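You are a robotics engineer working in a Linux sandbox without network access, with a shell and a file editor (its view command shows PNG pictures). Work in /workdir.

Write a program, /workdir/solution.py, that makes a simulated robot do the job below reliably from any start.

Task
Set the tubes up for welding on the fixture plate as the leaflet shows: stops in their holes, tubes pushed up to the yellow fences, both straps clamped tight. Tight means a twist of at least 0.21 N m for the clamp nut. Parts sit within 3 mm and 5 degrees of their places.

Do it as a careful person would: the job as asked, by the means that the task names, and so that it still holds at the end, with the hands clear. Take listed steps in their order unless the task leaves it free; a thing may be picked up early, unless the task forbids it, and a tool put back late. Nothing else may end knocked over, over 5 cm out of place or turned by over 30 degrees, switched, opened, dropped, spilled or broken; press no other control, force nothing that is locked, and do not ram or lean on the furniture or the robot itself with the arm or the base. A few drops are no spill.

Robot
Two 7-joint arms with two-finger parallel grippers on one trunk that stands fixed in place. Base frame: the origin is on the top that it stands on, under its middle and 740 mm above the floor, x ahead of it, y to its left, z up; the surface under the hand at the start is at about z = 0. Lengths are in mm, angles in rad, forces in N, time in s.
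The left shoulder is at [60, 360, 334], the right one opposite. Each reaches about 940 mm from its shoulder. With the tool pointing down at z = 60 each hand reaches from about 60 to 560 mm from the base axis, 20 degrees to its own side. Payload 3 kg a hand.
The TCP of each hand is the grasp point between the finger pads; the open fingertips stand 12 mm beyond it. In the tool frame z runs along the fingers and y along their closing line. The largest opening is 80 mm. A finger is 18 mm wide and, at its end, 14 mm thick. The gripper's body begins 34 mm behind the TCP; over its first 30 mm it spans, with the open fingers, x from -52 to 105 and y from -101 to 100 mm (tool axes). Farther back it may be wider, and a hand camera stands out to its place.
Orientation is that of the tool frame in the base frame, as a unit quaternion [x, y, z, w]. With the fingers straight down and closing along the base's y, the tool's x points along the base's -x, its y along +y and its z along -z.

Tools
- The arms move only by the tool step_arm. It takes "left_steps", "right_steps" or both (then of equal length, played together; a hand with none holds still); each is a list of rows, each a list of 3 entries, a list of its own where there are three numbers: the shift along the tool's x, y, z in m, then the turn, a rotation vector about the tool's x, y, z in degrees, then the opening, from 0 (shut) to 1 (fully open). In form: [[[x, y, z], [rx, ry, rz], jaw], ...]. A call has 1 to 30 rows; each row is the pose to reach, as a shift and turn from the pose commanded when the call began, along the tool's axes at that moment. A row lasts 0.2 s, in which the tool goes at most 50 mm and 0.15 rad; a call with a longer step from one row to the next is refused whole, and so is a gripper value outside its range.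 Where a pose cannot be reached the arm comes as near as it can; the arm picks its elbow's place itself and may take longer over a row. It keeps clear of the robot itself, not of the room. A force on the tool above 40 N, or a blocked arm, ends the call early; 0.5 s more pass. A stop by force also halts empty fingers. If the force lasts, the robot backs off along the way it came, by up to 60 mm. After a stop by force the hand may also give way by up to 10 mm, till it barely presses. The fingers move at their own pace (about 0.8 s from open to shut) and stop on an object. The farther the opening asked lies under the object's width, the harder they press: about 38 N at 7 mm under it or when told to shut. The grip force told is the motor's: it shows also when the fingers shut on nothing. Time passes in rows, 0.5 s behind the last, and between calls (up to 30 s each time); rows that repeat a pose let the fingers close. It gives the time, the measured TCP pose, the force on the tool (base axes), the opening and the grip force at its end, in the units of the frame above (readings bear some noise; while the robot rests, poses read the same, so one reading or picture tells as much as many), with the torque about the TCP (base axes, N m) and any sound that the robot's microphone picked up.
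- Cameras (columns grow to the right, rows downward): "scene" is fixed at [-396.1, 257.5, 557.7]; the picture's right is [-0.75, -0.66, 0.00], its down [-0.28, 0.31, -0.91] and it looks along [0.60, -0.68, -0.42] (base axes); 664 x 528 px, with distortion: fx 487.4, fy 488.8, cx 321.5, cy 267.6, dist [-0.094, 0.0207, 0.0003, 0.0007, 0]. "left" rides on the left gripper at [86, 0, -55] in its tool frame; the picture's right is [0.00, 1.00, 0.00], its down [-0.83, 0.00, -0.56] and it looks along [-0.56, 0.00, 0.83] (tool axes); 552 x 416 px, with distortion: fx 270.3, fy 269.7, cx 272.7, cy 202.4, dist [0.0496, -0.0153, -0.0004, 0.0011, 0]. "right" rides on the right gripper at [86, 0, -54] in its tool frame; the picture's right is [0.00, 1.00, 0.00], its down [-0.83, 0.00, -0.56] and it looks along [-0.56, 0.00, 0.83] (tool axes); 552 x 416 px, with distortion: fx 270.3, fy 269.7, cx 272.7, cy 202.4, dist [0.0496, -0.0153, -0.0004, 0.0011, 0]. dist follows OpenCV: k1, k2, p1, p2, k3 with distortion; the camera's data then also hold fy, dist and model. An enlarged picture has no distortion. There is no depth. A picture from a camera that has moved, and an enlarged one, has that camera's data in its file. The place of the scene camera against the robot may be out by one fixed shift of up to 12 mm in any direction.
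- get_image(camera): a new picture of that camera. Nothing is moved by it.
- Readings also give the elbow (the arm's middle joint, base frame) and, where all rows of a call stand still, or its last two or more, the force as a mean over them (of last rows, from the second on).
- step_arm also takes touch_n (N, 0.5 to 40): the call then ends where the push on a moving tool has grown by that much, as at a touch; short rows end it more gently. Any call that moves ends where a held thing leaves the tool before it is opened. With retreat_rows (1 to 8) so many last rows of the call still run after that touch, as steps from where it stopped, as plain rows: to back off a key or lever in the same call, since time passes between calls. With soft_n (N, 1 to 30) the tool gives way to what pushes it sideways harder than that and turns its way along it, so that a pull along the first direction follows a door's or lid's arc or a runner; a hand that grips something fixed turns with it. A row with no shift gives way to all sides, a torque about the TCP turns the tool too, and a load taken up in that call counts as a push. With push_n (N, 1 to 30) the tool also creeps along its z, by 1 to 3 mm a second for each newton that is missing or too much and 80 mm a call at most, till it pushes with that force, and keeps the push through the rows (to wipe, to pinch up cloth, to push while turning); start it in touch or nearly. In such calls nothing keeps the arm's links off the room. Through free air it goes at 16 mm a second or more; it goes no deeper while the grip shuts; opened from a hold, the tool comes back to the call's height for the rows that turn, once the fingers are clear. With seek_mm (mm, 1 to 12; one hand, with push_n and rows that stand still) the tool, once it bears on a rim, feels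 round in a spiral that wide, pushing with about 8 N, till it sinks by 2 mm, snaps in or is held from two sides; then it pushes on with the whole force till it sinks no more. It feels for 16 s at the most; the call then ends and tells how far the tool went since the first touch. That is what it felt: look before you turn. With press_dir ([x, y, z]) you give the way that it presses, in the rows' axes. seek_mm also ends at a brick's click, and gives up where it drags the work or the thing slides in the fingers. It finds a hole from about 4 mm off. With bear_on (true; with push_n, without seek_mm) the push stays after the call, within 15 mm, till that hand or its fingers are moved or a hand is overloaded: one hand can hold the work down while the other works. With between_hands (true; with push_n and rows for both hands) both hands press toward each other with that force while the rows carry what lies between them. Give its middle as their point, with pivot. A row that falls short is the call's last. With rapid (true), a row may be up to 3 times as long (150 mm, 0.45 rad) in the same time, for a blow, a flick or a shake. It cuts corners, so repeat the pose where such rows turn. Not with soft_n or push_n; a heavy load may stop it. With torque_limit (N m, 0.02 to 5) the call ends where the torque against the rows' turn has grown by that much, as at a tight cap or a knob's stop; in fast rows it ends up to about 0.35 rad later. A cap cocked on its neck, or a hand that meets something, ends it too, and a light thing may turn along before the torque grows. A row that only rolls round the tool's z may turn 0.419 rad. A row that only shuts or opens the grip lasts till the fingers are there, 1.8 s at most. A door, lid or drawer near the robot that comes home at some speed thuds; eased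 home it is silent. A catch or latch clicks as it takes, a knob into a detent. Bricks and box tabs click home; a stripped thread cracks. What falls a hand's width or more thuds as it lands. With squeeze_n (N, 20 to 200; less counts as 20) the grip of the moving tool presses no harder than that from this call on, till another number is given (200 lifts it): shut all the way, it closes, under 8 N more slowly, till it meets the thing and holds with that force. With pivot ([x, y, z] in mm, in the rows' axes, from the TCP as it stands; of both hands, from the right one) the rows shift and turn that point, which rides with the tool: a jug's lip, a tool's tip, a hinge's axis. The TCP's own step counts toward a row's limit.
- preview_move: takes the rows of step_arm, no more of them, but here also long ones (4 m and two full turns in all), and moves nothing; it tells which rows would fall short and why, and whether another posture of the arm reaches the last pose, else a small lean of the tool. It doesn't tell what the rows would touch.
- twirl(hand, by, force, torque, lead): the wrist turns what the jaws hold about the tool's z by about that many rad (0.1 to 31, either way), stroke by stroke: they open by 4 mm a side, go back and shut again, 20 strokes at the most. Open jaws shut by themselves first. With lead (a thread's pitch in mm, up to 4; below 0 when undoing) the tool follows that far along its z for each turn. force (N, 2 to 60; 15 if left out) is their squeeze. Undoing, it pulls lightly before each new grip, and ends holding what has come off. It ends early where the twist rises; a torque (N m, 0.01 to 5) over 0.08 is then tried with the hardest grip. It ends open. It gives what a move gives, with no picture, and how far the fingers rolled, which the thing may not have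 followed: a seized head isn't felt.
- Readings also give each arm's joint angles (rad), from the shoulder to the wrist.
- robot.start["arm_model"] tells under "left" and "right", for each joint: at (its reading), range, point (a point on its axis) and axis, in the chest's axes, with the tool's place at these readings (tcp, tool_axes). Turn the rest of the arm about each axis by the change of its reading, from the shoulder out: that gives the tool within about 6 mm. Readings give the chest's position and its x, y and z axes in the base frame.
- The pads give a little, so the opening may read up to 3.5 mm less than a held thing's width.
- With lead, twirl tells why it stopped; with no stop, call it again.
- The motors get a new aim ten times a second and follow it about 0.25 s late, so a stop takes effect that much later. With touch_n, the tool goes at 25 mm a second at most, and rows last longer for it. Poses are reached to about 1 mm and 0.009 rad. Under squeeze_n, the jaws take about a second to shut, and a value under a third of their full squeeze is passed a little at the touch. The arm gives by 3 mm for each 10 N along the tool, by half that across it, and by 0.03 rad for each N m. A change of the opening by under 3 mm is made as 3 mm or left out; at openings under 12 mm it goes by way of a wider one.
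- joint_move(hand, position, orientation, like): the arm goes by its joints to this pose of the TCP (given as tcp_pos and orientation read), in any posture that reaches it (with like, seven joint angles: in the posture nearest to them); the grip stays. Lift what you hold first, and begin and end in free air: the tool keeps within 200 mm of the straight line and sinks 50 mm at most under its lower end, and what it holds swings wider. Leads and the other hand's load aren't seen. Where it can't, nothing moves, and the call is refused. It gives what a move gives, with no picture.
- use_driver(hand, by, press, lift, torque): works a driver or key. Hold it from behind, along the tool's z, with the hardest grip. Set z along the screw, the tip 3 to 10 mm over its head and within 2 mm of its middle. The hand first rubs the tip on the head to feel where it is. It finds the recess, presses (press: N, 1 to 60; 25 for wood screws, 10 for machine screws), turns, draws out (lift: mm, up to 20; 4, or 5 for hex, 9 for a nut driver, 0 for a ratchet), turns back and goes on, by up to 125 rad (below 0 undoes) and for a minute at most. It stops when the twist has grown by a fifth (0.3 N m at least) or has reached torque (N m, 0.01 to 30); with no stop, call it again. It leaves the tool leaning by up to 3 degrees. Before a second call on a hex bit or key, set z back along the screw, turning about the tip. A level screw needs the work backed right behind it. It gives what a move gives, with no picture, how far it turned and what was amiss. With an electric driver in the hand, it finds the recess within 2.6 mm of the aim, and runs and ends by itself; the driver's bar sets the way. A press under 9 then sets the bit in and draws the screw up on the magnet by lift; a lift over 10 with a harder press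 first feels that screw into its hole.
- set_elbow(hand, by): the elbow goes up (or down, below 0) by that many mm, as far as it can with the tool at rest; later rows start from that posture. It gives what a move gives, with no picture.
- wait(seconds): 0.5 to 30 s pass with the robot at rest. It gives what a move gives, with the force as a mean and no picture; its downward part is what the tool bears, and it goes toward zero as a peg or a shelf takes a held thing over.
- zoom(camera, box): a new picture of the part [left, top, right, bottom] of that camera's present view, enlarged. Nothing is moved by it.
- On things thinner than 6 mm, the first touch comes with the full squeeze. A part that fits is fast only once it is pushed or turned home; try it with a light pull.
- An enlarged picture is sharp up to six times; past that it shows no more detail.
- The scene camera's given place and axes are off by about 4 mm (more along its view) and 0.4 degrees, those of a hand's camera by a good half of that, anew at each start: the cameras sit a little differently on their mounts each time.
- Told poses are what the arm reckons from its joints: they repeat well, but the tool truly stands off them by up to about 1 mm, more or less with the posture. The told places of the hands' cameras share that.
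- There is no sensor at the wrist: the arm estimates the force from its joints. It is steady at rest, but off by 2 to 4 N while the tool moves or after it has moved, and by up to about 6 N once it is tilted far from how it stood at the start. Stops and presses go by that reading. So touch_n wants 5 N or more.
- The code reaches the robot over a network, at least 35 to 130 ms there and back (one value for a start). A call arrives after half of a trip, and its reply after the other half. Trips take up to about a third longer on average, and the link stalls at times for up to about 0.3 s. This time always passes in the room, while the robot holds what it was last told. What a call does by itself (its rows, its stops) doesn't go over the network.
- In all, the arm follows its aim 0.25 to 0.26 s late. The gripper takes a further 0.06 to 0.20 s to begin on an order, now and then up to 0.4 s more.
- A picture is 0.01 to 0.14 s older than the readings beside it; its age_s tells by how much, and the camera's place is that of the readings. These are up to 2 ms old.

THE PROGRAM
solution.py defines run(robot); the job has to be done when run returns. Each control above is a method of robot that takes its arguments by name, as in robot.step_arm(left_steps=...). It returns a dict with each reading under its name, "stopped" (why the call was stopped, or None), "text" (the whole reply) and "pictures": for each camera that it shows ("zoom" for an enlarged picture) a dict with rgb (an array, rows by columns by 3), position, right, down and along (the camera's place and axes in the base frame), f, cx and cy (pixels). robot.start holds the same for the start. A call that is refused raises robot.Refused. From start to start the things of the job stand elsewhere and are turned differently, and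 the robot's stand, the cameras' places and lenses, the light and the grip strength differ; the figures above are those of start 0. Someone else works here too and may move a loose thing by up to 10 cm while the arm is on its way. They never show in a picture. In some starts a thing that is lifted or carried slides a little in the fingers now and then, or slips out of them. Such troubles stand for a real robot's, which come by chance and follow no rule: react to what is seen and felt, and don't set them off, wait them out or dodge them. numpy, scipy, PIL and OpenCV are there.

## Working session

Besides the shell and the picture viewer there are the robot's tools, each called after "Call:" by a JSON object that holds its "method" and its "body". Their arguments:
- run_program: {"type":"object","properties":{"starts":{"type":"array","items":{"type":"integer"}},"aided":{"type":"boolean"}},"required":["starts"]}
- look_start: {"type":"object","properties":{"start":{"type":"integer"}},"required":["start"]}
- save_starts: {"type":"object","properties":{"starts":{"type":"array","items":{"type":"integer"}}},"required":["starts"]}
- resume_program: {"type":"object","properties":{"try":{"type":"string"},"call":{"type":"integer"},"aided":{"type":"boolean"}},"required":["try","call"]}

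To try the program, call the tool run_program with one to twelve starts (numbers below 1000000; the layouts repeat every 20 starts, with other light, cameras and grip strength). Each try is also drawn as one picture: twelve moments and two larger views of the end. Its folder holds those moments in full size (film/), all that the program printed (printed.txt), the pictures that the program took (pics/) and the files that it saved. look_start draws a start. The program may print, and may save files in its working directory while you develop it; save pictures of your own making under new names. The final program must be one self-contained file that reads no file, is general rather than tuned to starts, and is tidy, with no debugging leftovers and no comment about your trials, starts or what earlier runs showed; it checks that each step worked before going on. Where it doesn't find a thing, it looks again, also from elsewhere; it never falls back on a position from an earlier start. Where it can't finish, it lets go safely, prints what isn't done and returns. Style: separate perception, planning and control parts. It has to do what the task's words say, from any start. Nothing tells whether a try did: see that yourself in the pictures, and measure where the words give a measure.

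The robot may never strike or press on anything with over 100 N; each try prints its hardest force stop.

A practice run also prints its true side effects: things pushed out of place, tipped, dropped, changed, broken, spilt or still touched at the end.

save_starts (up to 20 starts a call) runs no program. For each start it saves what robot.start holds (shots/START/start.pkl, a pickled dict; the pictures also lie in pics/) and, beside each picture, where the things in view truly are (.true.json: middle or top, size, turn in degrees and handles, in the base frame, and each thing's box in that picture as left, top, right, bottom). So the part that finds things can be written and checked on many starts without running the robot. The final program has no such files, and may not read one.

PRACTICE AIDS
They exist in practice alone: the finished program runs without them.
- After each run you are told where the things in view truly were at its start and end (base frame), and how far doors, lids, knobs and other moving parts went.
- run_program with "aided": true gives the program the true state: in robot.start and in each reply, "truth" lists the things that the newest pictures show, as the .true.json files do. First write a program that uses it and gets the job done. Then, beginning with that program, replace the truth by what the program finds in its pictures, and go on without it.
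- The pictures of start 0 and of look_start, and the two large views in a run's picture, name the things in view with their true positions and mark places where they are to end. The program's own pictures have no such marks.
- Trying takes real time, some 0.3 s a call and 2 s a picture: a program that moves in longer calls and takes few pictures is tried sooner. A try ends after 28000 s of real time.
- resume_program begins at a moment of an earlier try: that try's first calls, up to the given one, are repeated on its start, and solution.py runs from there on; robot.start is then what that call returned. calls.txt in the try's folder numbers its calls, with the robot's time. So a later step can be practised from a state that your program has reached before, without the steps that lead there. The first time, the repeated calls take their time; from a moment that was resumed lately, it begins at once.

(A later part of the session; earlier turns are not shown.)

```bash
cd /workdir && cat src/80_job.py
```

```text
# ======================================================================================
# The job: the leaflet's steps
# ======================================================================================

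ATTEMPTS = 7             # at one step
SETBACKS = 40            # in all
SEATED = 2.0             # how far above its place a part may come to a stand
OVERSHOOT = 1.2          # of a push against a fence
THREAD_LEAD = 1.25
THREAD_RUN = 7.7         # that a nut goes down from where it meets the thread
NUT_OPENING = 40.0
CLAMP_TWIST = 0.42       # N m
SLIPPING_TWIST = 0.28    # N m, asked for where the pads slip before that

# How far above its place a part is when it may first touch, and when it may be let go.
LOWERING = {STOP: (15, SEATED), LONG_TUBE: (9, 8), SHORT_TUBE: (28, 16), STRAP: (26, 5), NUT: (7, SEATED)}

STEPS = ([("put_in", STOP, seat) for seat in STOP_SEATS]
         + [("put_in", LONG_TUBE, FAR_TUBE_SEAT), ("push_home", LONG_TUBE, FAR_TUBE_SEAT),
            ("put_in", LONG_TUBE, NEAR_TUBE_SEAT), ("push_back", LONG_TUBE, NEAR_TUBE_SEAT)]
         + [("put_in", SHORT_TUBE, seat) for seat in SHORT_TUBE_SEATS]
         + [("look_over", LONG_TUBE, NEAR_TUBE_SEAT),
            ("push_home", SHORT_TUBE, SHORT_TUBE_SEATS[0]), ("push_home", LONG_TUBE, NEAR_TUBE_SEAT),
            ("check", LONG_TUBE, NEAR_TUBE_SEAT)]
         + [("put_in", STRAP, seat) for seat in STRAP_SEATS] + [("check", STRAP, STRAP_SEATS[-1])]
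         + [(action, NUT, seat) for seat in NUT_SEATS for action in ("put_in", "tighten")]
         + [("check", NUT, NUT_SEATS[-1])])


def drop_points(seat):
    """Where a part may be let go for a seat, as shifts along the plate's axes with costs."""
    if seat is FAR_TUBE_SEAT:
        return [((-21, -9, 0), 0.0)]
    if seat is NEAR_TUBE_SEAT:
        return [((x, -y, 0), y / 50) for x in (20, 28) for y in (9, 50, 80, 110)]
    if seat is SHORT_TUBE_SEATS[0]:
        return [((-1.1, -0.8, z), z / 2) for z in (5.5, 9.5)]
    if seat in SHORT_TUBE_SEATS:
        return [((-1.1, 0, 0), 0.0)]
    if seat in NUT_SEATS:
        return [((0, 0, THREAD_RUN), 0.0)]
    return [((0, 0, 0), 0.0)]


class Job:
    def __init__(self, robot):
        self.robot = robot
        self.hand = Hand(robot)
        self.scene = Scene()
        self.planner = Planner(self.scene)
        self.lookout = Lookout(self.hand, self.planner)

    # ---- moving one part ----

    def go_to(self, station):
        try:
            self.hand.travel(station, self.scene.solids())
        except Misfit:
            self.planner.failed.append(station.tool)
            raise

    def check_way(self, way, station, part=None):
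        """Makes sure that a way which has been shifted is still free and in reach."""
        room = hand_clearance(between(way, 7), station.opening, self.scene.solids(part)).min()
        if room < 0.3:
            raise Misfit("there is less room for the hand than it seemed")
        if not self.hand.reaches(*way):
            self.planner.failed.append(way[-1])
            raise Misfit("the arm cannot follow the way")

    def hover_over(self, part, station):
        """Goes to a station and looks again; returns its way, fitted to the part."""
        self.go_to(station)
        planned = part.pose
        try:
            self.lookout.remeasure(part)
        except Trouble:
            self.planner.failed.append(station.tool)
            raise
        motion = part.pose @ planned.inverse()
        if part.kind.is_round and part.is_upright and planned.R[2, 2] > 0.9:
            motion = Pose(part.pose.p - planned.p)
        if np.trace(motion.R) < 2.9:
            raise Misfit(f"{part} lies otherwise than it seemed")
        way = station.moved(motion)
        self.check_way(way, station, part)
        return way

    def pick(self, transfer):
        part = transfer.part
        way = self.hover_over(part, transfer.pick)
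        if self.hand.descend(way) > SEATED:
            self.planner.failed.append(way[-1])
            raise Trouble(f"the fingers met something beside {part}")
        off = self.hand.pose.twist_to(way[-1]) * (1, 0, 1, 0, 1, 0)
        self.hand.grasp(part.kind, Pose().nudged(off) @ transfer.grip.tool.inverse())
        self.scene.parts.remove(part)
        self.hand.withdraw()

    def carry(self, targets, station=None, exactly=True):
        """Brings the held part over one of the targets; returns the way down and the station."""
        hand, scene = self.hand, self.scene
        for _ in range(3):
            station = station or self.planner.placing(hand.held, hand.held.pose.inverse(), targets)
            if station is None:
                break
            try:
                self.go_to(station)
                shift = plate_shift(self.lookout.measure_held(exactly), scene)
                way = station.moved(station.label.shifted(shift)
                                    @ hand.held.pose.inverse() @ station.tool.inverse())
                self.check_way(way, station)
                return way, station
            except Misfit:
                station = None
        return None

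    def lower(self, way):
        """Sets the held part down, and tells whether it is deep enough to be let go.

        A part with a pin or a bore feels for its place where it meets a rim. A tube that is
        forced would wedge.
        """
        hand, kind = self.hand, self.hand.held.kind
        pause, allowed = LOWERING[kind]
        gap = hand.descend(way, pause, insist=kind is not SHORT_TUBE)
        if gap > allowed and kind.colour != "steel":
            hand.bear_down(12, seek_mm=4)
            hand.check_hold()
            gap = hand.pose.p[2] - way[-1].p[2]
        return gap <= allowed

    def let_go(self, station, rest):
        """Opens the fingers; the part drops to the level of the given pose."""
        kind, pose = self.hand.held.kind, self.hand.release(station.opening)
        level = Rotation.align_vectors([rest.R[:, 2]], [pose.R[:, 2]])[0].as_matrix()
        self.scene.parts.append(Part(kind, Pose((*pose.p[:2], rest.p[2]), level @ pose.R)))
        return self.scene.parts[-1]

    def set_aside(self, station=None):
        """Lays the held part on the bare bench."""
        carried = station and self.carry([], station, exactly=False)
        carried = carried or first(self.carry(places, exactly=False)
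                                   for places in self.planner.resting_places(self.hand.held))
        if not carried:
            raise Trouble(f"the {self.hand.held.kind.name} cannot be set down in this grip")
        way, station = carried
        self.hand.descend(way)
        self.let_go(station, station.label)
        self.hand.withdraw()

    def drag(self, stroke):
        hand, part = self.hand, stroke.part
        way = self.hover_over(part, stroke.station)
        hand.descend(way[:3])
        hand.bear_down(16)
        hand.bear_down(16, way[3])
        hand.way_out = way[4:]
        hand.withdraw()
        part.pose = part.pose.shifted(way[3].p - way[2].p)
        self.lookout.remeasure(part)

    def shove(self, stroke, firmly=True):
        """Pushes a part against something firm, or else creeps up to the stroke's very end."""
        hand, way = self.hand, stroke.station.way
        self.go_to(stroke.station)
        self.check_way(way, stroke.station, stroke.part)
        if hand.descend(way[:3]) > SEATED:
            self.planner.failed.append(way[2])
            raise Trouble(f"the fingers met something beside {stroke.part}")
        heading = unit(way[3].p - way[2].p)
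        hand.way_out = way[4:]
        hand.move(way[3].shifted((OVERSHOOT if firmly else -OVERSHOOT) * heading),
                  step=4, rest=1, touch_n=FIRM_TOUCH)
        if not firmly:
            hand.creep(way[3].p, heading)
        hand.move(hand.commanded.shifted(-3 * heading), step=3)
        hand.withdraw()
        stroke.part.pose = stroke.target

    def rake(self, raking):
        hand, station = self.hand, raking.stroke.station
        self.pick(raking.rake)
        self.go_to(station)
        self.lookout.measure_held(exactly=True)
        way = [pose @ raking.rake.grip.tool.inverse() for pose in station.way]
        tip = STRAP.half * (1, 0, -1)
        shift = way[2](tip) - (station.way[2] @ hand.held.pose)(tip)
        way = [pose.shifted(shift) for pose in station.way]
        self.check_way(way, station, raking.part)
        if hand.descend(way[:3]) < 8:
            hand.way_out = way[4:]
            hand.move(way[3], step=3, rest=2, touch_n=FIRM_TOUCH)
        else:
            self.planner.failed.append(way[2])
        hand.withdraw()
        raking.part.pose = raking.stroke.target
        self.set_aside()
        self.lookout.survey()

    def run_errand(self, errand):
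        if errand.part.seat:
            self.scene.unseat(errand.part)
        if isinstance(errand, Transfer):
            self.pick(errand)
            self.set_aside(errand.place)
        elif isinstance(errand, Raking):
            self.rake(errand)
        elif errand.is_drag:
            self.drag(errand)
        else:
            self.shove(errand)

    def fetch(self, kind, targets):
        """Picks a part up in a grip that suits the targets, after making room if need be."""
        for _ in range(8):
            parts = self.scene.loose(kind)
            parts = list(filter(self.scene.is_on_plate, parts)) or parts
            if not parts:
                raise Trouble(f"no loose {kind.name} is to be seen")
            transfer = self.planner.transfer(parts, targets)
            if transfer:
                self.pick(transfer)
                return transfer.place
            errand = first(map(self.planner.freeing, parts))
            if errand is None:
                break
            self.run_errand(errand)
        raise Trouble(f"no {kind.name} can be gripped")

    # ---- the steps ----

    def put_in(self, kind, seat):
        """Brings a part to its seat, or next to it if it is to be pushed or screwed home."""
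        plate = self.scene.plate
        self.make_way(kind, seat)
        targets = [(plate @ seat.shifted(shift), cost) for shift, cost in drop_points(seat)]
        station = self.fetch(kind, targets)
        for along in (0, -0.8, 0.8, 0) if kind is SHORT_TUBE else (0,):
            carried = self.carry(targets, station)
            if not carried:
                raise Trouble(f"the {kind.name} cannot be put in with this grip")
            way, station = carried
            if self.lower([pose.shifted(along * plate.R[:, 0]) for pose in way]):
                break
        else:
            raise Trouble(f"the {kind.name} does not go down into its place")
        rest = plate @ seat
        if kind is NUT:
            rest = rest.shifted((THREAD_RUN - self.start_thread()) * UP)
        part = self.let_go(station, rest)
        part.seat = seat
        if kind.is_round:
            part.pose = rest

    def make_way(self, kind, seat):
        """Takes stray parts off the plate, and tubes away from a stop's hole."""
        scene = self.scene
        for tube in filter(None, map(scene.seated, SHORT_TUBE_SEATS)):
            if kind is STOP and tube in scene.movable() and np.linalg.norm(tube.seat.p - seat.p) < 30:
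                scene.unseat(tube)
        for part in filter(scene.is_on_plate, scene.loose()):
            errand = part.kind is not kind and self.planner.freeing(part, 0)
            if errand:
                self.run_errand(errand)
        if seat in STOP_SEATS[:2] and scene.seated(NEAR_TUBE_SEAT):
            self.push_home(LONG_TUBE, NEAR_TUBE_SEAT)

    def push_home(self, kind, seat):
        """Pushes a tube up to the left fence and across to its place, till it is seen there."""
        part, place = self.scene.seated(seat), self.scene.plate @ seat
        for tolerance in (1.0, 1.0, 1.3, 1.7, 2.0, 2.3, 2.3):
            self.lookout.inspect(part)
            along, across, _ = part.pose.R.T @ (place.p - part.pose.p)
            askew = abs(np.sin(part.pose.yaw - place.yaw)) * kind.half[0]
            if kind is LONG_TUBE and abs(along) > tolerance + 0.3:
                stroke = self.planner.shoving(part, 0, along)
            elif abs(across) + askew / 2 > tolerance:
                stroke = self.planner.shoving(part, 1, across)
            else:
                return
            if stroke:
                self.shove(stroke)
        raise Trouble(f"{part} does not go home")

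    def push_back(self, kind, seat):
        """Brings the near tube close to its stops, so that the short ones fit in.

        A push against the stops would lift them out of their holes.
        """
        scene, tube = self.scene, self.scene.seated(seat)
        if all(map(scene.seated, SHORT_TUBE_SEATS)):
            return
        for tolerance in (0.4, 0.4, 0.4, 0.5, 0.6, 0.7, 0.9):
            self.lookout.inspect(tube)
            along = tube.pose.inverse()(scene.plate(seat.p))[0]
            if abs(along) > 14:
                stroke = self.planner.shoving(tube, 0, along - 7 * np.sign(along))
            elif scene.gaps_at_stops(tube).max() > tolerance:
                stroke = self.planner.backing(tube)
            else:
                return self.look_over()
            if stroke:
                self.shove(stroke, firmly=False)
        raise Trouble(f"{tube} does not go back to its stops")

    def start_thread(self):
        """Turns the held nut back on the stud's tip, then on; tells how far it has gone down."""
        hand = self.hand
        centre = hand.commanded.p - UP
        back, on = roll_range(hand.joints, NUT_OPENING + 8, self.scene.furniture)
        back = hand.roll(centre, np.clip(on - 3.0, back, 0), 0.15)
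        turned = hand.roll(centre, min(on - back, 3.0), 0.12, THREAD_LEAD, torque_limit=CLAMP_TWIST)
        hand.check_hold()
        return turned * THREAD_LEAD / (2 * np.pi)

    def tighten(self, kind, seat):
        """Runs a nut down stroke by stroke, till it has thrice withstood the twist on the strap."""
        hand, nut, home = self.hand, self.scene.seated(seat), self.scene.plate @ seat
        station = self.planner.turning(nut)
        if station is None:
            raise Trouble(f"there is no room to turn {nut}")
        way = self.hover_over(nut, station)
        if hand.descend(way) > SEATED:
            raise Trouble(f"the fingers met something beside {nut}")
        grip_height = hand.commanded.p - nut.pose.p
        left, stalls = nut.pose.p[2] - home.p[2], 0
        while stalls < 3 or left > 1.5:
            if left < -3 or stalls > 4:
                raise Trouble(f"{nut} does not get tight on its strap")
            centre = nut.pose.p + grip_height
            back, on = roll_range(hand.joints, station.opening, self.scene.furniture)
            back = hand.roll(centre, np.clip(on - 3.3, back, 0), 0.35)
            hand.grasp(NUT, hand.pose.inverse() @ nut.pose)
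            turned = hand.roll(centre, min(on - back, 3.3), 0.12, THREAD_LEAD,
                               torque_limit=CLAMP_TWIST if left > -0.5 else SLIPPING_TWIST)
            has_stalled = "torque" in (hand.reply["stopped"] or "")
            stalls = (stalls if turned < 1.0 else 0) + 1 if has_stalled else 0
            hand.release(NUT_OPENING)
            left -= max(turned, 0.1) * THREAD_LEAD / (2 * np.pi)
            nut.pose.p[2] = home.p[2] + max(left, 0)

    def look_over(self, *_):
        self.lookout.check_fixture()

    def check(self, *_):
        """Measures all parts on the fixture, and opens the steps again for those that are off."""
        scene = self.scene
        self.look_over()
        for part in scene.parts:
            if part.seat is not None and not part.kind.is_round:
                along, across, turn = scene.off_seat(part, part.seat)
                if np.hypot(along, across) > 2.6 or turn > np.radians(4):
                    can_be_lifted = part.kind is STRAP and not any(map(scene.seated, NUT_SEATS))
                    (scene.unseat if can_be_lifted else scene.reopen)(part)
                    raise Misfit(f"{part} is {np.hypot(along, across):.1f} mm and "
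                                 f"{np.degrees(turn):.1f} degrees off")

    def open_steps(self):
        return [(action, kind, seat) for action, kind, seat in STEPS
                if not self.scene.seated(seat)
                or action not in {"put_in", *self.scene.seated(seat).done}]

    def free_hand(self):
        self.hand.withdraw()
        if self.hand.held:
            self.set_aside()

    def recover(self, attempt):
        """After trouble: empties the hand and looks round."""
        for _ in range(3):
            try:
                self.free_hand()
                return self.lookout.survey(attempt)
            except Trouble as trouble:
                print(f"Once more: {trouble}.")
        raise Trouble("the hand cannot get free")

    def work(self):
        """Takes the first open step, till none is left."""
        rest_left_arm(self.robot)
        self.lookout.first_survey()
        setbacks = []
        while self.open_steps():
            action, kind, seat = step = self.open_steps()[0]
            if setbacks.count(step) >= ATTEMPTS or len(setbacks) >= SETBACKS:
                raise Trouble(f"the attempts with the {kind.name} have run out")
            try:
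                getattr(self, action)(kind, seat)
                self.hand.withdraw()
                self.scene.seated(seat).done.add(action)
            except Misfit as misfit:
                print(f"Planning anew: {misfit}.")
                setbacks.append(step)
                if self.hand.held:
                    self.recover(len(setbacks))
            except Trouble as trouble:
                print(f"Looking again: {trouble}.")
                setbacks.append(step)
                self.recover(len(setbacks))

    def run(self):
        try:
            self.work()
            print("The tubes are set up and both straps are clamped.")
        except Trouble as trouble:
            print(f"The job is not finished: {trouble}.")
            print("Not done: " + ", ".join(f"{action.replace('_', ' ')} ({kind.name})"
                                           for action, kind, _ in self.open_steps()) + ".")
            try:
                self.free_hand()
            except Trouble as further:
                print(f"The hand stays as it is: {further}.")


def run(robot):
    Job(robot).run()
```

```bash
cd /workdir && cat src/60_control.py src/62_hand.py src/70_lookout.py; cat /tmp/rk.py; cat tools/mock.py
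```

```text
# ======================================================================================
# Control
# ======================================================================================

ROW_TURN = 0.13
MAX_ROWS = 30
TOUCH, FIRM_TOUCH = 8.0, 13.0


class Arm:
    """One arm: keeps its latest readings and turns wanted poses into calls."""

    def __init__(self, robot, side):
        self.robot, self.side = robot, side
        self.read(robot.start)
        self.commanded = self.pose
        self.jaw = min(self.opening / FULL_OPENING, 1.0)

    def read(self, reply):
        name = self.side + "_"
        self.reply = reply
        self.pose = Pose(reply[name + "tcp_pos"],
                         Rotation.from_quat(reply[name + "orientation"]).as_matrix())
        self.joints = np.array(reply[name + "joint angles"], float)
        self.opening = float(reply[name + "gripper_width"])
        self.force = np.array(reply.get(name + "mean force", reply[name + "contact_force"]), float)
        self.torque = np.array(reply[name + "torque"], float)

    def rows(self, targets, step):
        """Rows that lead from the commanded pose through the targets in straight lines."""
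        rows, last = [], self.commanded
        for target in targets:
            twist = last.twist_to(target)
            count = int(max(np.linalg.norm(twist[:3]) / step,
                            np.linalg.norm(twist[3:]) / ROW_TURN)) + 1
            rows += [last.nudged(twist * (k + 1) / count) for k in range(count)]
            last = target
        return rows

    def encode(self, poses):
        twists = [self.commanded.twist_to(pose) for pose in poses]
        return {self.side + "_steps": [[(t[:3] / 1000).tolist(), np.degrees(t[3:]).tolist(),
                                        self.jaw] for t in twists]}

    def play(self, poses, **options):
        """Runs the rows; False if they were stopped or fell short."""
        for begin in range(0, len(poses), MAX_ROWS):
            part = poses[begin:begin + MAX_ROWS]
            self.read(self.robot.step_arm(**self.encode(part), **options))
            if self.reply["stopped"] or "out of reach" in self.reply["text"]:
                self.commanded = self.pose
                return False
            self.commanded = self.pose if "push_n" in options else part[-1]
        return True

    def move(self, *targets, step=20.0, rest=0, **options):
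        """Moves in straight lines, by at most step mm a row, and rests for some rows."""
        rows = self.rows(targets, step)
        return self.play(rows + rows[-1:] * rest, **options)

    def reaches(self, *targets):
        """Asks the controller whether it could move through the targets."""
        rows = self.rows(targets, 12.0)
        rows = [rows[int(k)] for k in np.linspace(0, len(rows) - 1, min(len(rows), MAX_ROWS))]
        return "fall short" not in self.robot.preview_move(**self.encode(rows))["text"]

    def set_opening(self, opening, **options):
        self.jaw = float(np.clip(opening / FULL_OPENING, 0, 1))
        self.play([self.commanded] * 2, **options)

    def swing_to(self, joints, halvings=4):
        """Goes to a posture by its joints, in shorter legs if a long one is refused.

        False if it is refused even so, or stopped.
        """
        tool = Postures(joints).tool()
        try:
            self.read(self.robot.joint_move(
                hand=self.side, position=tool.p.tolist(),
                orientation=Rotation.from_matrix(tool.R).as_quat().tolist(), like=joints.tolist()))
        except self.robot.Refused:
            return halvings > 0 and all(self.swing_to(posture, halvings - 1)
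                                        for posture in ((self.joints + joints) / 2, joints))
        self.commanded = self.pose if self.reply["stopped"] else tool
        return not self.reply["stopped"]


class Hand(Arm):
    """The working arm, which moves among things, grips them and carries a camera."""

    def __init__(self, robot):
        super().__init__(robot, "right")
        self.mount = np.zeros(6)     # how the camera truly sits, against how it is told to
        self.wood = None
        self.held = None             # a part, with its pose in the tool's frame
        self.way_out = []            # poses that lead back into free air

    def view_of(self, picture):
        if self.wood is None:
            self.wood = wood_chroma(picture)
        return View(picture, self.pose, self.opening, self.wood, self.mount)

    def look(self):
        return self.view_of(self.robot.get_image(camera=self.side)["pictures"][self.side])

    @property
    def load(self):
        return self.held.balls if self.held else NO_LOAD

    def check_hold(self):
        if self.held and self.opening < self.held.kind.width - 6:
            kind, self.held = self.held.kind, None
            raise Trouble(f"the {kind.name} is not in the fingers")

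    def travel(self, station, solids):
        """Goes through free air to the first pose of a station."""
        self.withdraw()
        if not self.held and abs(self.opening - station.opening) > 1.0:
            self.set_opening(station.opening)
        costs = station.costs + 0.5 * joint_distance(station.postures, self.joints)
        for _ in range(3):
            goal = station.postures[costs.argmin()]
            path = PathFinder(solids, self.opening, self.load, self.joints, goal).find()
            arrived = path and all(self.swing_to(joints) for joints in path)
            self.check_hold()
            if arrived:
                return
            if self.reply["stopped"]:
                raise Trouble(f"the arm was stopped on its way: {self.reply['stopped']}")
            costs = costs + 3.0 * (joint_distance(station.postures, goal) < 0.5)
        raise Misfit("there is no free path for the arm")

    def sink(self, *targets, step, insist):
        """Goes down through the targets till it touches; if it insists, it tries once more."""
        return self.move(*targets, step=step, rest=1, touch_n=TOUCH) or insist and self.move(
            *(pose for pose in targets[:-1] if pose.p[2] < self.pose.p[2] - 1), targets[-1],
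            step=min(step, 3), rest=1, touch_n=FIRM_TOUCH)

    def descend(self, way, pause=4.0, insist=True):
        """Follows a way down, and tells by how much it ended above the last pose.

        Shortly before the end it pauses, and corrects for how far it is off there.
        """
        self.way_out = way[-2::-1]
        if self.sink(*way[:-1], way[-1].shifted(pause * UP), step=5, insist=True):
            wanted = way[-1] @ self.pose.inverse() @ self.commanded
            self.sink(wanted.shifted(pause * UP), wanted, step=2.5, insist=insist)
        self.check_hold()
        return self.pose.p[2] - way[-1].p[2]

    def creep(self, point, heading):
        """Closes the last small gap to a point from one side."""
        for _ in range(4):
            missing = (point - self.pose.p) @ heading
            if 0.25 < missing < 3.5:
                self.move(self.commanded.shifted(min(0.75 * missing, 1.0) * heading), rest=1)

    def withdraw(self):
        """Goes back into free air the way it came."""
        way, self.way_out = self.way_out, []
        if way:
            sideways = (self.commanded.p - way[0].p) * (1, 1, 0)
            above = Pose(way[0].p + sideways, self.commanded.R)
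            if not self.move(above, *way[1:], step=12):
                self.check_hold()
                self.move(above, *way[1:], step=6)
            self.check_hold()

    def grasp(self, kind, pose):
        self.set_opening(0.0)
        self.held = Part(kind, pose)
        self.check_hold()

    def release(self, opening):
        """Lets go, and tells where the part was."""
        pose, self.held = self.pose @ self.held.pose, None
        self.set_opening(opening)
        return pose

    def bear_down(self, force, *targets, **options):
        """Presses straight down with a force, standing still or moving through the targets."""
        rows = self.rows(targets, 4.0) if targets else [self.commanded] * 3
        for begin in range(0, len(rows), MAX_ROWS):
            down = (self.commanded.R.T @ -UP).tolist()
            level = (self.commanded.p[2] - rows[begin].p[2]) * UP
            if not self.play([row.shifted(level) for row in rows[begin:begin + MAX_ROWS]],
                             push_n=force, press_dir=down, **options):
                return False
        return True

    def roll(self, centre, angle, pace, lead=0.0, **options):
        """Turns about the upright through a point, clockwise from above, by pace rad a row.

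        It goes down by the lead for each full turn, and tells how far it has turned.
        """
        if abs(angle) < 0.05:
            return 0.0
        start = Pose(centre, tool_axes(self.commanded.yaw + np.pi))
        turns, before = np.linspace(0, angle, int(abs(angle) / pace) + 2)[1:], self.pose.yaw
        rows = [start @ Pose(turn * lead / (2 * np.pi) * UP, rot_z(turn)) for turn in turns]
        self.play(rows + rows[-1:], **options)
        return wrap(before - self.pose.yaw - angle / 2) + angle / 2


def rest_left_arm(robot):
    arm = Arm(robot, "left")
    raised = arm.pose.shifted((LEFT_HAND_REST[2] - arm.pose.p[2]) * UP)
    if not arm.move(raised, Pose(LEFT_HAND_REST, arm.pose.R), step=45):
        raise Trouble("the left arm did not get out of the way")


# ======================================================================================
# The job: looking round
# ======================================================================================

ANYTHING_ON_THE_BENCH = block((-2000, 2000), (-2000, 2000), (0, TALLEST))
ANY_LOW_THING = block((-2000, 2000), (-2000, 2000), (0, 70))
SURVEY_SHIFTS = ((0, 0), (-50, 45), (25, 85), (-85, 0))
CALIBRATION_VIEWS = ((0, 30, 200), (-90, 30, 250), (180, 20, 230), (90, 0, 190), (0, 0, 190),
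                     (-90, 0, 190))      # yaw and pitch in degrees, distance


class Lookout:
    """Takes the hand camera round and keeps the scene up to date."""

    def __init__(self, hand, planner):
        self.hand, self.planner, self.scene = hand, planner, planner.scene

    def view(self, point, distance, yaws, pitches, solids):
        """A list of one view of the point, or of none if the camera cannot get there."""
        station = self.planner.viewing(np.array(point, float), distance, yaws, pitches, solids)
        if station is None:
            return []
        try:
            self.hand.travel(station, solids)
        except Misfit:
            return []
        return [self.hand.look()]

    def high_view(self, x, y, yaw, height=450):
        scene = self.scene
        solids = (scene.solids() + [ANY_LOW_THING] if scene.parts
                  else wall_solids(scene.bench) + [ANYTHING_ON_THE_BENCH])
        return self.view((x, y, 0), height, (yaw, yaw + 45, yaw - 45), (34, 22, 10), solids)

    def find_fixture(self):
        """Until the walls are seen, only the room that the arm takes up counts as free."""
        arm = Postures(self.hand.joints)
        x, y, _, radius = np.hstack([arm.link_balls(), arm.on_tool(COARSE_HAND_BALLS)])[0].T
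        self.scene.bench = np.array([(0, max(*(x + radius), 650)), (min(*(y - radius), -600), 0)])
        views = []
        for x, y in ((280, -400), (280, -250), (330, -470), (280, -50)):
            views += self.high_view(x, y, 0, 480)
            self.scene.plate = find_plate(views[-1:])
            if self.scene.plate:
                return views[-1:]
        raise Trouble("the fixture plate is not to be seen")

    def sweep(self, views, exploring=False, shift=(0, 0)):
        """Adds views from above that cover the job's share of the bench."""
        x, y, _ = self.scene.plate((-85, -110, 0))
        for stand in range(len(views), 6):
            if exploring:
                self.scene.bench = find_bench(views)
            (_, back), (right, _) = self.scene.bench
            stands = [(x, y, 0), (x, right + 190, 0), (x + 240, y, 180),
                      (back - 190, right + 170, 180), (back - 190, y + 400, 180),
                      (x - 40, y + 400, 0)]
            views += self.high_view(*(stands[stand] + np.r_[shift, 0]))
        return views

    def first_survey(self):
        """Finds the fixed things, calibrates the camera on the plate, then finds the parts."""
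        scene = self.scene
        views = self.sweep(self.find_fixture(), exploring=True)
        self.find_furniture(views)
        close = [view for yaw, pitch, distance in CALIBRATION_VIEWS for view in self.view(
            scene.plate((-30, -125, 0)), distance, yaw + np.array([0, 30, -30]),
            (pitch, pitch + 15), scene.furniture + [ANY_LOW_THING])]
        self.hand.mount, scene.plate = calibrate(views + close, scene.plate)
        self.find_furniture(views)
        self.take_stock(views)
        if not scene.is_complete:
            self.survey(1)

    def find_furniture(self, views):
        scene = self.scene
        scene.bench = find_bench(views)
        scene.furniture = fixture_solids(scene.plate) + wall_solids(scene.bench)
        scene.furniture += filter(None, [find_block(views, scene.plate)])
        scene.furniture += find_leaflets(views, scene.bench, scene.furniture + ROBOT_BASES)

    def take_stock(self, views):
        scene = self.scene
        scene.parts = [p for p in scene.parts if p.seat is not None] + find_parts(views, scene)
        for tube, seat in itertools.product(scene.loose(LONG_TUBE), SEATS[LONG_TUBE]):
            if not scene.seated(seat) and np.less(scene.off_seat(tube, seat), (60, 25, 0.15)).all():
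                tube.seat = seat
        scene.clutter = []
        scene.clutter = find_clutter(views, scene.bench, scene.solids()[1:] + ROBOT_BASES)
        scene.bare = find_bare_bench(views, scene)

    def survey(self, attempt=0):
        """Finds the parts anew, from further places as long as one is missing."""
        views = []
        for k in range(attempt, attempt + 2):
            views += self.sweep([], shift=SURVEY_SHIFTS[k % len(SURVEY_SHIFTS)])
            self.review_seats(views)
            self.take_stock(views)
            if self.scene.is_complete:
                return

    def review_seats(self, views):
        """Finds out which seats are taken; False if a part has left its seat."""
        scene, all_there = self.scene, True
        for kind, seat in ((kind, seat) for kind in KINDS for seat in SEATS[kind]):
            part = scene.seated(seat)
            if not part and kind in (LONG_TUBE, NUT):
                continue
            fit = settle(part or Part(kind, scene.plate @ seat, seat), views, scene.solids(part), 5.0)
            if fit.seen < 0.35:
                continue
            if part and fit.match < (0.3 if kind is NUT else 0.55):
                scene.unseat(part)
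                all_there = False
            elif part and not kind.is_round:
                if kind is LONG_TUBE and np.abs(fit.part.ends - part.ends).max() > 2.5:
                    scene.reopen(part)
                part.pose = fit.part.pose
            elif not part and fit.match > 0.78 and np.less(
                    scene.off_seat(fit.part, seat), (5, 5, 0.1)).all():
                scene.parts.append(fit.part)
        return all_there

    def check_fixture(self):
        """Looks the fixture over from close by, for parts that are not down in their seats."""
        scene = self.scene
        views = [view for y, yaw in ((-20, 0), (-110, 180), (-200, 0))
                 for view in self.view(scene.plate((-50, y, 25)), 230, yaw + np.array([0, 30, -30, 180]),
                                       (26, 14, 34), scene.solids())]
        for view in views:
            view.camera = view.camera.shifted(-plate_shift(view, scene))
        for part in scene.parts:
            fit = part.seat and part.kind is not NUT and len(views) > 1 and unseated(part, views, scene)
            if fit:
                part.pose = fit.part.pose
                scene.unseat(part)
                raise Misfit(f"{part} is not down in its place")
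        if not self.review_seats(views):
            raise Trouble("a part has left its place")

    def remeasure(self, part):
        """Corrects the poses of a part under the hand and of its neighbours."""
        views = [self.hand.look()]
        for other in sorted(self.scene.loose(), key=lambda p: p is part):
            if other is not part and clearance(part.balls[None], other.solids)[0] < 50:
                fit = fit_part(other, views, self.scene.solids(other), ON_A_LEVEL, 4.0)
                if fit.match > 0.8 and fit.seen > 0.6:
                    other.pose = fit.part.pose
        fit = settle(part, views, self.scene.solids(part))
        if fit.match < (0.25 if part.seat else 0.45 if part.kind is STOP else 0.6) or fit.seen < 0.15:
            raise Trouble(f"{part} is no longer there")
        part.pose = fit.part.pose

    def measure_held(self, exactly):
        """Corrects the held part's pose in the hand, and returns the view."""
        hand = self.hand
        part = Part(hand.held.kind, hand.pose @ hand.held.pose)
        views = [hand.look()]
        fit = fit_held(part, views)
        if fit.match > (0.4 if part.kind is STOP else 0.5):
            hand.held.pose = hand.pose.inverse() @ fit.part.pose
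        elif exactly:
            raise Trouble(f"the {part.kind.name} sits askew in the fingers")
        return views[0]

    def inspect(self, part):
        """Measures a part on the fixture from above."""
        solids, along = self.scene.solids(), np.degrees(part.pose.yaw)
        views = self.view(part.pose.p, 130 + part.kind.size[0] / 2.5,
                          along + np.array([90, -90, 60, -60, 120, -120, 0, 180]), (26, 14, 34), solids)
        if not views:
            raise Trouble(f"{part} cannot be looked at")
        fit = settle(part, views, self.scene.solids(part))
        if fit.match < 0.6:
            raise Trouble(f"{part} is not to be seen where it was put")
        part.pose = fit.part.pose.shifted(-plate_shift(views[0], self.scene))
import sys; sys.path.insert(0,'/workdir/tools')
from mock import *; from mock import _tool
L=sys.argv[1]; sc=scene_for(L)
st=min(sc.loose(STOP),key=lambda p:np.hypot(*(p.pose.p[:2]-(62,-352)))) if L=='19' else min(sc.loose(STOP),key=lambda p:np.hypot(*(p.pose.p[:2]-(169,-373))))
sc.parts=[p for p in sc.parts if p.kind is not STOP or p is st]
pl=Planner(sc); print(st,sc.plate.p,[str(p) for p in sc.parts if p is not st and np.linalg.norm(p.pose.p-st.pose.p)<280],'block',[s.pose.p for s in sc.furniture if abs(s.half[2]-9)<1])
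t=time.time(); es=list(pl.escapes(st,(45,70,95,120,150),circle(24))); print('%.0fs'%(time.time()-t),[(round(np.degrees(np.arctan2(w[1],w[0]))),l) for w,l in es])
grip=RAKE_GRIP.tool; load,tip=Part(STRAP,grip.inverse()).balls,grip.inverse()(STRAP.half*(1,0,-1)); print('tip',tip,'palm',clearance(carried(as_balls(PALM_POINTS),grip.p[None],grip.R[None]),Part(STRAP,Pose()).solids))
way,length=es[0]; part=st; others=sc.solids(st)
for side,overlap,degrees in itertools.product((1,),(20,14,8,3),(0,-10,10,20)):
    axes=tool_axes(np.arctan2(way[1],way[0])+(-np.pi/2),np.radians(degrees))
    behind=((part.pose.p-part.balls[:,:3])@way).max()+12
    point=part.pose.p-(behind+4+11)*way+overlap*-np.cross(UP,way)
    tool=Pose((*point[:2],part.bottom+4)-axes@tip,axes); path=between([tool.shifted(55*UP),tool,tool.shifted(way*(length+8))],7)
    print(overlap,degrees,_tool(tool),'load %.1f'%load_clearance(path,load,others+ROBOT_BASES).min(),'own %.1f'%load_clearance([tool],load,st.solids)[0],'hand %.1f'%hand_clearance(path,22.,others).min(),'robot %.1f'%hand_clearance(path,22.,ROBOT_SOLIDS).min(),len(postures_along(path[::4],others+ROBOT_SOLIDS)[0]))
# offline run of the job with perfect perception and ideal motion: mock.py [-v] [-m] layouts (layout:seed with -m moves parts at random)
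import sys,pickle,time; sys.path.insert(0,'/workdir')
import core; from core import *
exec(open('/workdir/exp/truth.py').read())
np.set_printoptions(precision=1,suppress=True,linewidth=170)
V='-v' in sys.argv; PATHS='-p' in sys.argv
def _pitch(t): return round(float(np.degrees(np.arccos(-t.R[2,2].clip(-1,1))*np.sign(t.R[2,0]))))
def _tool(t): return '(%.0f,%.0f,%.0f y%d p%d)'%(*t.p,np.degrees(np.arctan2(-t.R[0,1],t.R[1,1])),_pitch(t))
class FakeHand(Hand):
    def __init__(s):
        s.joints=np.array([0,-0.3,0,2.2,0,1.2,0.]); s.pose=s.commanded=Postures(s.joints).tool(); s.opening=80.; s.held=None; s.way_out=[]; s.reply={'stopped':None}; s.left=0
    def goto(s,p):
        q=inverse_kinematics(p); q=q[posture_room(q,[])>-30] if len(q) else q
        if len(q): s.joints=q[joint_distance(q,s.joints).argmin()]
        s.pose=s.commanded=p
    def play(s,poses,**o):
        s.reply={'stopped':None}
        if 'torque_limit' in o:
            s.left+=1
            if J.scene.seated(J.step[2]) and J.scene.seated(J.step[2]).pose.p[2]<63.2: s.reply={'stopped':'torque'}; return False
        for p in poses[::3]+poses[-1:]: s.goto(p)
        return True
    def reaches(s,*t): return True
    def set_opening(s,o,**k): s.opening=max(o,30.) if o==0 and J.step[0]!='push_home' and J.step[0]!='push_back' else o
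    def swing_to(s,q): s.joints=q; s.pose=s.commanded=Postures(q).tool(); return True
    def travel(s,st,solids):
        if PATHS: return Hand.travel(s,st,solids)
        s.withdraw(); s.opening=s.opening if s.held else st.opening; s.swing_to(st.postures[(st.costs+0.5*joint_distance(st.postures,s.joints)).argmin()])
    def look(s): return None
class FakeLookout(Lookout):
    def first_survey(s): pass
    def survey(s,a=0): pass
    def remeasure(s,p): pass
    def measure_held(s,exactly): pass
    def check_fixture(s): pass
    def review_seats(s,v):
        if len(v)<3: J.notes.append('views%d'%len(v))
        return True
    def inspect(s,part):
        if not s.view(part.pose.p,130+part.kind.size[0]/2.5,np.degrees(part.pose.yaw)+np.array([90,-90,60,-60,120,-120,0,180]),(26,14,34),s.scene.solids()): raise Trouble('no view')
core.plate_shift=lambda *a:np.zeros(3); core.rest_left_arm=lambda r:None
core.print=lambda *a:(J.notes.append(a[0][:90]) if not a[0].startswith(('The tubes are','Not done')) else None, V and print(*a))
class Mock(Job):
    def __init__(s,sc):
        s.robot=None; s.hand=FakeHand(); s.scene=sc; s.planner=Planner(sc); s.lookout=FakeLookout(s.hand,s.planner); s.notes=[]
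    def open_steps(s):
        o=Job.open_steps(s); s.step=o and o[0]; return o
    def pick(s,t):
        if V: print('pick',t.part,'cost %.1f %.1f %.1f'%(t.grip.cost,t.pick.cost,t.place.cost),_tool(t.pick.tool),'->',_tool(t.place.tool),t.pick.opening,t.place.opening,'%.0fs'%(time.time()-t0),flush=True)
        elif t.cost>9 or not t.part.is_upright: s.notes.append('%s%s p%d>p%d c%.0f'%(t.part.kind.name[:2],'' if t.part.is_upright else 'L',_pitch(t.pick.tool),_pitch(t.place.tool),t.cost))
        Job.pick(s,t)
    def set_aside(s,st=None): s.notes.append('aside:'+s.hand.held.kind.name[:5]); Job.set_aside(s,st)
    def drag(s,k):
        s.notes.append('drag:%s %d'%(k.part.kind.name[:5],np.linalg.norm(k.target.p-k.part.pose.p))); Job.drag(s,k)
    def shove(s,k,**o):
        if V or o: s.notes.append('shove o%d %s c%.1f'%(k.station.opening,_tool(k.station.way[2]),k.cost))
        Job.shove(s,k,**o)
    def rake(s,r):
        k=r.stroke; s.notes.append('rake %s by %s %s c%.1f'%(k.part,k.target.p-k.part.pose.p,_tool(k.station.way[2]),k.cost)); Job.rake(s,r)
    def tighten(s,k,seat):
        s.hand.left=0; Job.tighten(s,k,seat)
        if s.hand.left>15: s.notes.append('strokes%d'%s.hand.left)
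    def recover(s,a):
        if len(s.notes)>4 and s.notes[-1]==s.notes[-2]: raise Trouble('stuck')
        Job.recover(s,a)
def scene_for(a):
    sc=true_scene(pickle.load(open(f'/workdir/data/{a.split(":")[0]}/things.pkl','rb'))); (n,b),(r,l)=sc.bench
    sc.bench=np.array([(0.,b-4),(r+4,l)])
    P=map_points(0)[::12,::12].reshape(-1,3); sc.bare=P[(P[:,0]>30)&(P[:,0]<b-34)&(P[:,1]>r+34)&(P[:,1]<sc.plate.p[1]+320)]
    if ':' in a:
        rng=np.random.default_rng(int(a.split(':')[1])*100+int(a.split(':')[0]))
        for p in [sc.loose(k)[rng.integers(k.count)] for k in (STOP,STOP,KINDS[rng.integers(1,5)],KINDS[rng.integers(1,5)])]:
            for _ in range(99):
                d=rot_z(rng.uniform(0,7))[:,0]*rng.uniform(30,100); q=Pose(p.pose.p+d,rot_z(rng.normal(0,.2))@p.pose.R)
                if p.kind is STOP and rng.random()<0.7: q=Pose((*q.p[:2],12),lying_axes(rng.uniform(0,7)))
                B=Part(p.kind,q).balls
                if clearance(B[None],sc.solids(p)[1:]+ROBOT_BASES)[0]>4 and B[:,0].min()>15: p.pose=q; break
    return sc
if __name__=='__main__':
  for a in [x for x in sys.argv[1:] if x[0]!='-']:
    t0=time.time(); J=Mock(scene_for(a)); J.run()
    print(a,'OK' if not J.open_steps() else 'FAIL','%.0fs'%(time.time()-t0),'; '.join(dict.fromkeys(J.notes)) if J.open_steps() else '; '.join(J.notes),flush=True)
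```

```bash
cd /workdir && export OMP_NUM_THREADS=1 && (time python3 /tmp/rk.py 3) 2>&1 | tail -30; python3 /tmp/rk.py 19 | tail -22
```

```text
the stop at (169, -373) [ 365. -215.   20.] [] block [array([ 260., -615.,    9.])]
3s [(-90, 70), (-105, 95), (-90, 95), (90, 120), (-120, 120), (-105, 120), (-90, 120), (90, 150), (105, 150), (-120, 150), (-105, 150), (-90, 150)]
tip [-83.8   0.   67.9] palm [24.3]
20 0 (233,-346,72 y-180 p0) load 4.0 own 4.0 hand 39.9 robot 16.8 0
20 -10 (243,-346,56 y-180 p-10) load 0.6 own 4.1 hand 22.9 robot 36.4 12
20 10 (220,-346,85 y-180 p10) load 4.0 own 4.1 hand 52.0 robot -8.6 0
20 20 (205,-346,96 y-180 p20) load 3.8 own 4.4 hand 62.1 robot -27.5 0
14 0 (239,-346,72 y-180 p0) load 2.3 own 4.0 hand 39.9 robot 22.8 0
14 -10 (249,-346,56 y-180 p-10) load -3.4 own 4.7 hand 22.9 robot 42.4 12
14 10 (226,-346,85 y-180 p10) load 4.0 own 4.3 hand 52.0 robot -2.6 0
14 20 (211,-346,96 y-180 p20) load 4.0 own 4.1 hand 62.1 robot -21.9 0
8 0 (245,-346,72 y-180 p0) load 2.2 own 4.4 hand 39.9 robot 28.8 0
8 -10 (255,-346,56 y-180 p-10) load -3.5 own 4.0 hand 22.9 robot 48.4 8
8 10 (232,-346,85 y-180 p10) load 4.0 own 4.1 hand 52.0 robot 1.8 0
8 20 (217,-346,96 y-180 p20) load 4.0 own 4.0 hand 62.1 robot -18.9 0
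3 0 (250,-346,72 y-180 p0) load -0.0 own 4.1 hand 39.9 robot 33.8 0
3 -10 (260,-346,56 y-180 p-10) load -3.5 own 4.6 hand 22.9 robot 53.4 8
3 10 (237,-346,85 y-180 p10) load 2.4 own 4.1 hand 52.0 robot 6.8 0
3 20 (222,-346,96 y-180 p20) load 4.0 own 4.4 hand 62.1 robot -14.1 0

real	0m3.977s
user	0m3.523s
sys	0m0.178s
the stop at (137, -435) [ 365. -365.   20.] ['the long tube at (231, -180)', 'the short tube at (293, -270)'] block [array([ 260., -765.,    9.])]
1s [(-90, 120), (-120, 150), (-105, 150), (-90, 150)]
tip [-83.8   0.   67.9] palm [24.3]
20 0 (201,-408,72 y-180 p0) load -13.0 own 5.0 hand 39.9 robot -7.9 0
20 -10 (212,-408,56 y-180 p-10) load -11.4 own 4.4 hand 18.4 robot 10.5 10
20 10 (188,-408,85 y-180 p10) load -14.3 own 5.1 hand 52.3 robot -27.3 0
20 20 (173,-408,96 y-180 p20) load -15.5 own 5.3 hand 64.8 robot -36.2 0
14 0 (207,-408,72 y-180 p0) load -8.0 own 4.7 hand 39.9 robot -2.3 0
14 -10 (218,-408,56 y-180 p-10) load -6.4 own 4.1 hand 18.4 robot 16.2 16
14 10 (194,-408,85 y-180 p10) load -9.4 own 4.8 hand 52.0 robot -22.7 0
14 20 (179,-408,96 y-180 p20) load -10.7 own 5.0 hand 63.3 robot -36.2 0
8 0 (213,-408,72 y-180 p0) load -2.9 own 4.6 hand 39.9 robot 3.3 0
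8 -10 (224,-408,56 y-180 p-10) load -1.2 own 4.8 hand 19.5 robot 21.9 16
8 10 (200,-408,85 y-180 p10) load -4.3 own 4.5 hand 52.0 robot -18.1 0
8 20 (185,-408,96 y-180 p20) load -5.6 own 4.6 hand 62.4 robot -34.3 0
3 0 (218,-408,72 y-180 p0) load 1.5 own 4.3 hand 39.9 robot 8.0 0
3 -10 (229,-408,56 y-180 p-10) load 3.2 own 4.6 hand 21.7 robot 26.7 16
3 10 (205,-408,85 y-180 p10) load -0.0 own 4.3 hand 52.0 robot -14.2 0
3 20 (190,-408,96 y-180 p20) load -1.3 own 4.4 hand 62.1 robot -30.0 0
```

```bash
cd /workdir && cat src/40_arm_model.py
```

```text
# ======================================================================================
# Planning: the right arm's kinematics and shape
# ======================================================================================

SHOULDER = np.array([60.0, -360.0, 334.0])
UPPER_ARM = np.array([82.5, 0.0, 316.0])
FOREARM = np.array([-82.5, 0.0, 384.0])
WRIST_TO_TCP = np.array([-88.0, 0.0, 207.0])
JOINT_LOW = np.array([-2.862, -1.727, -2.862, 0.105, -2.862, -0.575, -3.647])
JOINT_HIGH = np.array([2.862, 1.727, 2.862, 3.036, 2.862, 3.124, 2.076])
ROLL_SAMPLES = np.arange(JOINT_LOW[6] + 0.06, JOINT_HIGH[6] - 0.05, 0.1)
FULL_OPENING = 80.0
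FINGER_REACH = 12.0      # of the fingertips beyond the TCP
FINGER_THICKNESS = 14.0
FINGER_HALF_WIDTH = 9.0
SELF_MARGIN = 22.0       # that the controller keeps between the arm's own links

CAMERA_PLACE = np.array([86.0, 0.0, -54.5])
CAMERA_ALONG = np.array([-0.56, 0.0, 0.83])
CAMERA_CUBE = Pose((92.0, 0.0, -64.0), rot_y(-0.593))(
    box_surface((-12, 12), (-13, 13), (-12, 12), 12))
PALM_POINTS = np.vstack([
    box_surface((-20, 20), (-102, 102), (-42, -34), 8),
    box_surface((-25, 25), (-102, 102), (-72, -56), 17),
    box_surface((-31, 31), (-104, 102), (-115, -90), 26),
    box_surface((-52, -30), (-20, 20), (-85, -48), 11),
    box_surface((-38, 38), (-100, -45), (-150, -115), 38),
    CAMERA_CUBE, np.linspace((30, 0, -92), (80, 0, -68), 5)])
WRIST_BALLS = beads((0, 0, -150), (0, 0, -255), 46, 4)
FOREARM_BALLS = np.vstack([
    beads((0, 50, 0), (0, -5, 0), 50, 2), beads((0, 95, 0), (0, 85, -120), 42, 3),
    beads((0, 60, -170), (0, 0, -260), 50, 3)])
ELBOW_BALLS = beads((0, -60, 0), (0, 60, 0), 62, 3)
COARSE_HAND_BALLS = np.vstack([
    beads((0, -84, -54), (0, 84, -54), 25, 8), beads((0, -74, -95), (0, 74, -95), 35, 5),
    [(92, 0, -64, 20), (55, 0, -82, 12), (-41, 0, -66, 24), (0, -70, -132, 40)]])
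ROBOT_FOOT = post(62, -352, 102, (-50, 160))
LEFT_HAND_REST = np.array([360.0, 430.0, 420.0])
ROBOT_SOLIDS = [ROBOT_FOOT, block((-130, 50), (-475, -245), (-50, 110)),
                post(0, 0, 50, (-50, 1500)), post(0, 0, 62, (-50, 80)),
                block((-135, 88), (-48, 48), (60, 120)),
                post(60, 360, 150, (-50, 900)), block((0, 480), (280, 600), (390, 1000))]


def finger_points(opening):
    """Points on both fingers; they flare out behind the pads."""
    inner = opening / 2
    finger = np.vstack([
        box_surface((-9, 9), (inner, inner + FINGER_THICKNESS), (-6, FINGER_REACH), 5),
        box_surface((-10, 10), (inner + 14, inner + 20), (-14, -13), 7),
        box_surface((-11, 11), (inner + 15, inner + 26), (-32, -22), 8)])
    return np.vstack([finger, finger * (1, -1, 1)])


@lru_cache(64)
def hand_balls(opening, fine):
    """The hand's shape in the tool frame, closely or roughly."""
    if fine:
        return as_balls(np.vstack([finger_points(opening), PALM_POINTS]))
    y = opening / 2
    fingers = [(0, s * (y + dy), z, 13) for s in (1, -1) for dy, z in ((7, 2), (17, -22))]
    return np.vstack([fingers, COARSE_HAND_BALLS])


class Postures:
    """Forward kinematics of a stack of joint vectors."""

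    def __init__(self, joints):
        q = self.q = np.atleast_2d(joints)
        self.R1 = rot_z(q[:, 0])
        self.R2 = self.R1 @ rot_y(q[:, 1])
        self.R3 = self.R2 @ rot_z(q[:, 2])
        r4 = self.R3 @ rot_y(q[:, 3])
        self.R5 = r4 @ rot_z(q[:, 4])
        r6 = self.R5 @ rot_y(q[:, 5])
        self.R = r6 @ rot_z(q[:, 6])
        self.elbow = SHOULDER + self.R3 @ UPPER_ARM
        self.wrist = self.elbow + r4 @ FOREARM
        self.p = self.wrist + r6 @ WRIST_TO_TCP

    def tool(self, index=0):
        return Pose(self.p[index], self.R[index])

    def on_tool(self, balls):
        return carried(balls, self.p, self.R)

    def link_balls(self):
        return np.concatenate([self.on_tool(WRIST_BALLS),
                               carried(FOREARM_BALLS, self.wrist, self.R5),
                               carried(ELBOW_BALLS, self.elbow, self.R3)], 1)

    def joint_room(self):
        return np.minimum(self.q - JOINT_LOW, JOINT_HIGH - self.q).min(1)

    def self_room(self, balls):
        """How far the balls stay outside the controller's margin round the shoulder."""
        hub, n = 72 * self.R1[:, :, 1], len(self.q)
        neck = np.tile(SHOULDER - 134 * UP, (n, 1))
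        upper = SHOULDER + 150 * self.R2[:, :, 2]
        links = [(neck - 100 * UP, neck), (neck, SHOULDER - hub), (SHOULDER - hub, SHOULDER + hub),
                 (SHOULDER + hub, upper), (upper, SHOULDER + 220 * self.R2[:, :, 2])]
        room = np.full(n, np.inf)
        for a, b in links:
            along, offset = (b - a)[:, None], balls[..., :3] - a[:, None]
            t = np.clip((offset * along).sum(-1) / (along * along).sum(-1), 0, 1)
            gap = np.linalg.norm(offset - t[..., None] * along, axis=-1) - balls[..., 3]
            room = np.minimum(room, gap.min(1))
        return room - 58 - SELF_MARGIN


def carried(balls, positions, rotations):
    """Balls given in a moving frame, placed at each of a stack of poses."""
    out = np.empty((len(positions), len(balls), 4))
    out[..., :3] = balls[:, :3] @ rotations.transpose(0, 2, 1) + positions[:, None]
    out[..., 3] = balls[:, 3]
    return out


def inverse_kinematics(tool, rolls=ROLL_SAMPLES):
    """All joint vectors that reach a tool pose, for each given angle of the last joint."""
    r6 = tool.R @ rot_z(-rolls)
    wrist = tool.p - r6 @ WRIST_TO_TCP - SHOULDER
    upper, fore = np.linalg.norm(UPPER_ARM), np.linalg.norm(FOREARM)
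    bend = ((wrist ** 2).sum(1) - upper ** 2 - fore ** 2) / (2 * upper * fore)
    straight = np.arctan2(UPPER_ARM[0], UPPER_ARM[2]) - np.arctan2(FOREARM[0], FOREARM[2])
    q4 = np.arccos(np.clip(bend, -1, 1)) + straight
    in_link4 = rot_y(-q4) @ UPPER_ARM + FOREARM
    in_link6 = np.einsum("nji,nj->ni", r6, wrist)
    lean = in_link4[:, 2] / np.hypot(in_link6[:, 0], in_link6[:, 2])
    possible = (np.abs(bend) < 1) & (np.abs(lean) < 1)
    found = []
    for fold in (1, -1):
        q6 = np.arctan2(-in_link6[:, 0], in_link6[:, 2]) + fold * np.arccos(np.clip(lean, -1, 1))
        q6 = wrap(q6 - 1.3) + 1.3
        in_link5 = np.einsum("nij,nj->ni", rot_y(q6), in_link6) * np.sign(in_link4[:, :1])
        q5 = -np.arctan2(in_link5[:, 1], in_link5[:, 0])
        r3 = r6 @ rot_y(-q6) @ rot_z(-q5) @ rot_y(-q4)
        for s in (1, -1):
            q = np.c_[np.arctan2(s * r3[:, 1, 2], s * r3[:, 0, 2]),
                      s * np.arccos(np.clip(r3[:, 2, 2], -1, 1)),
                      np.arctan2(s * r3[:, 2, 1], -s * r3[:, 2, 0]), q4, q5, q6, rolls]
            found.append(q[possible & (q > JOINT_LOW).all(1) & (q < JOINT_HIGH).all(1)])
    return np.vstack(found)
```

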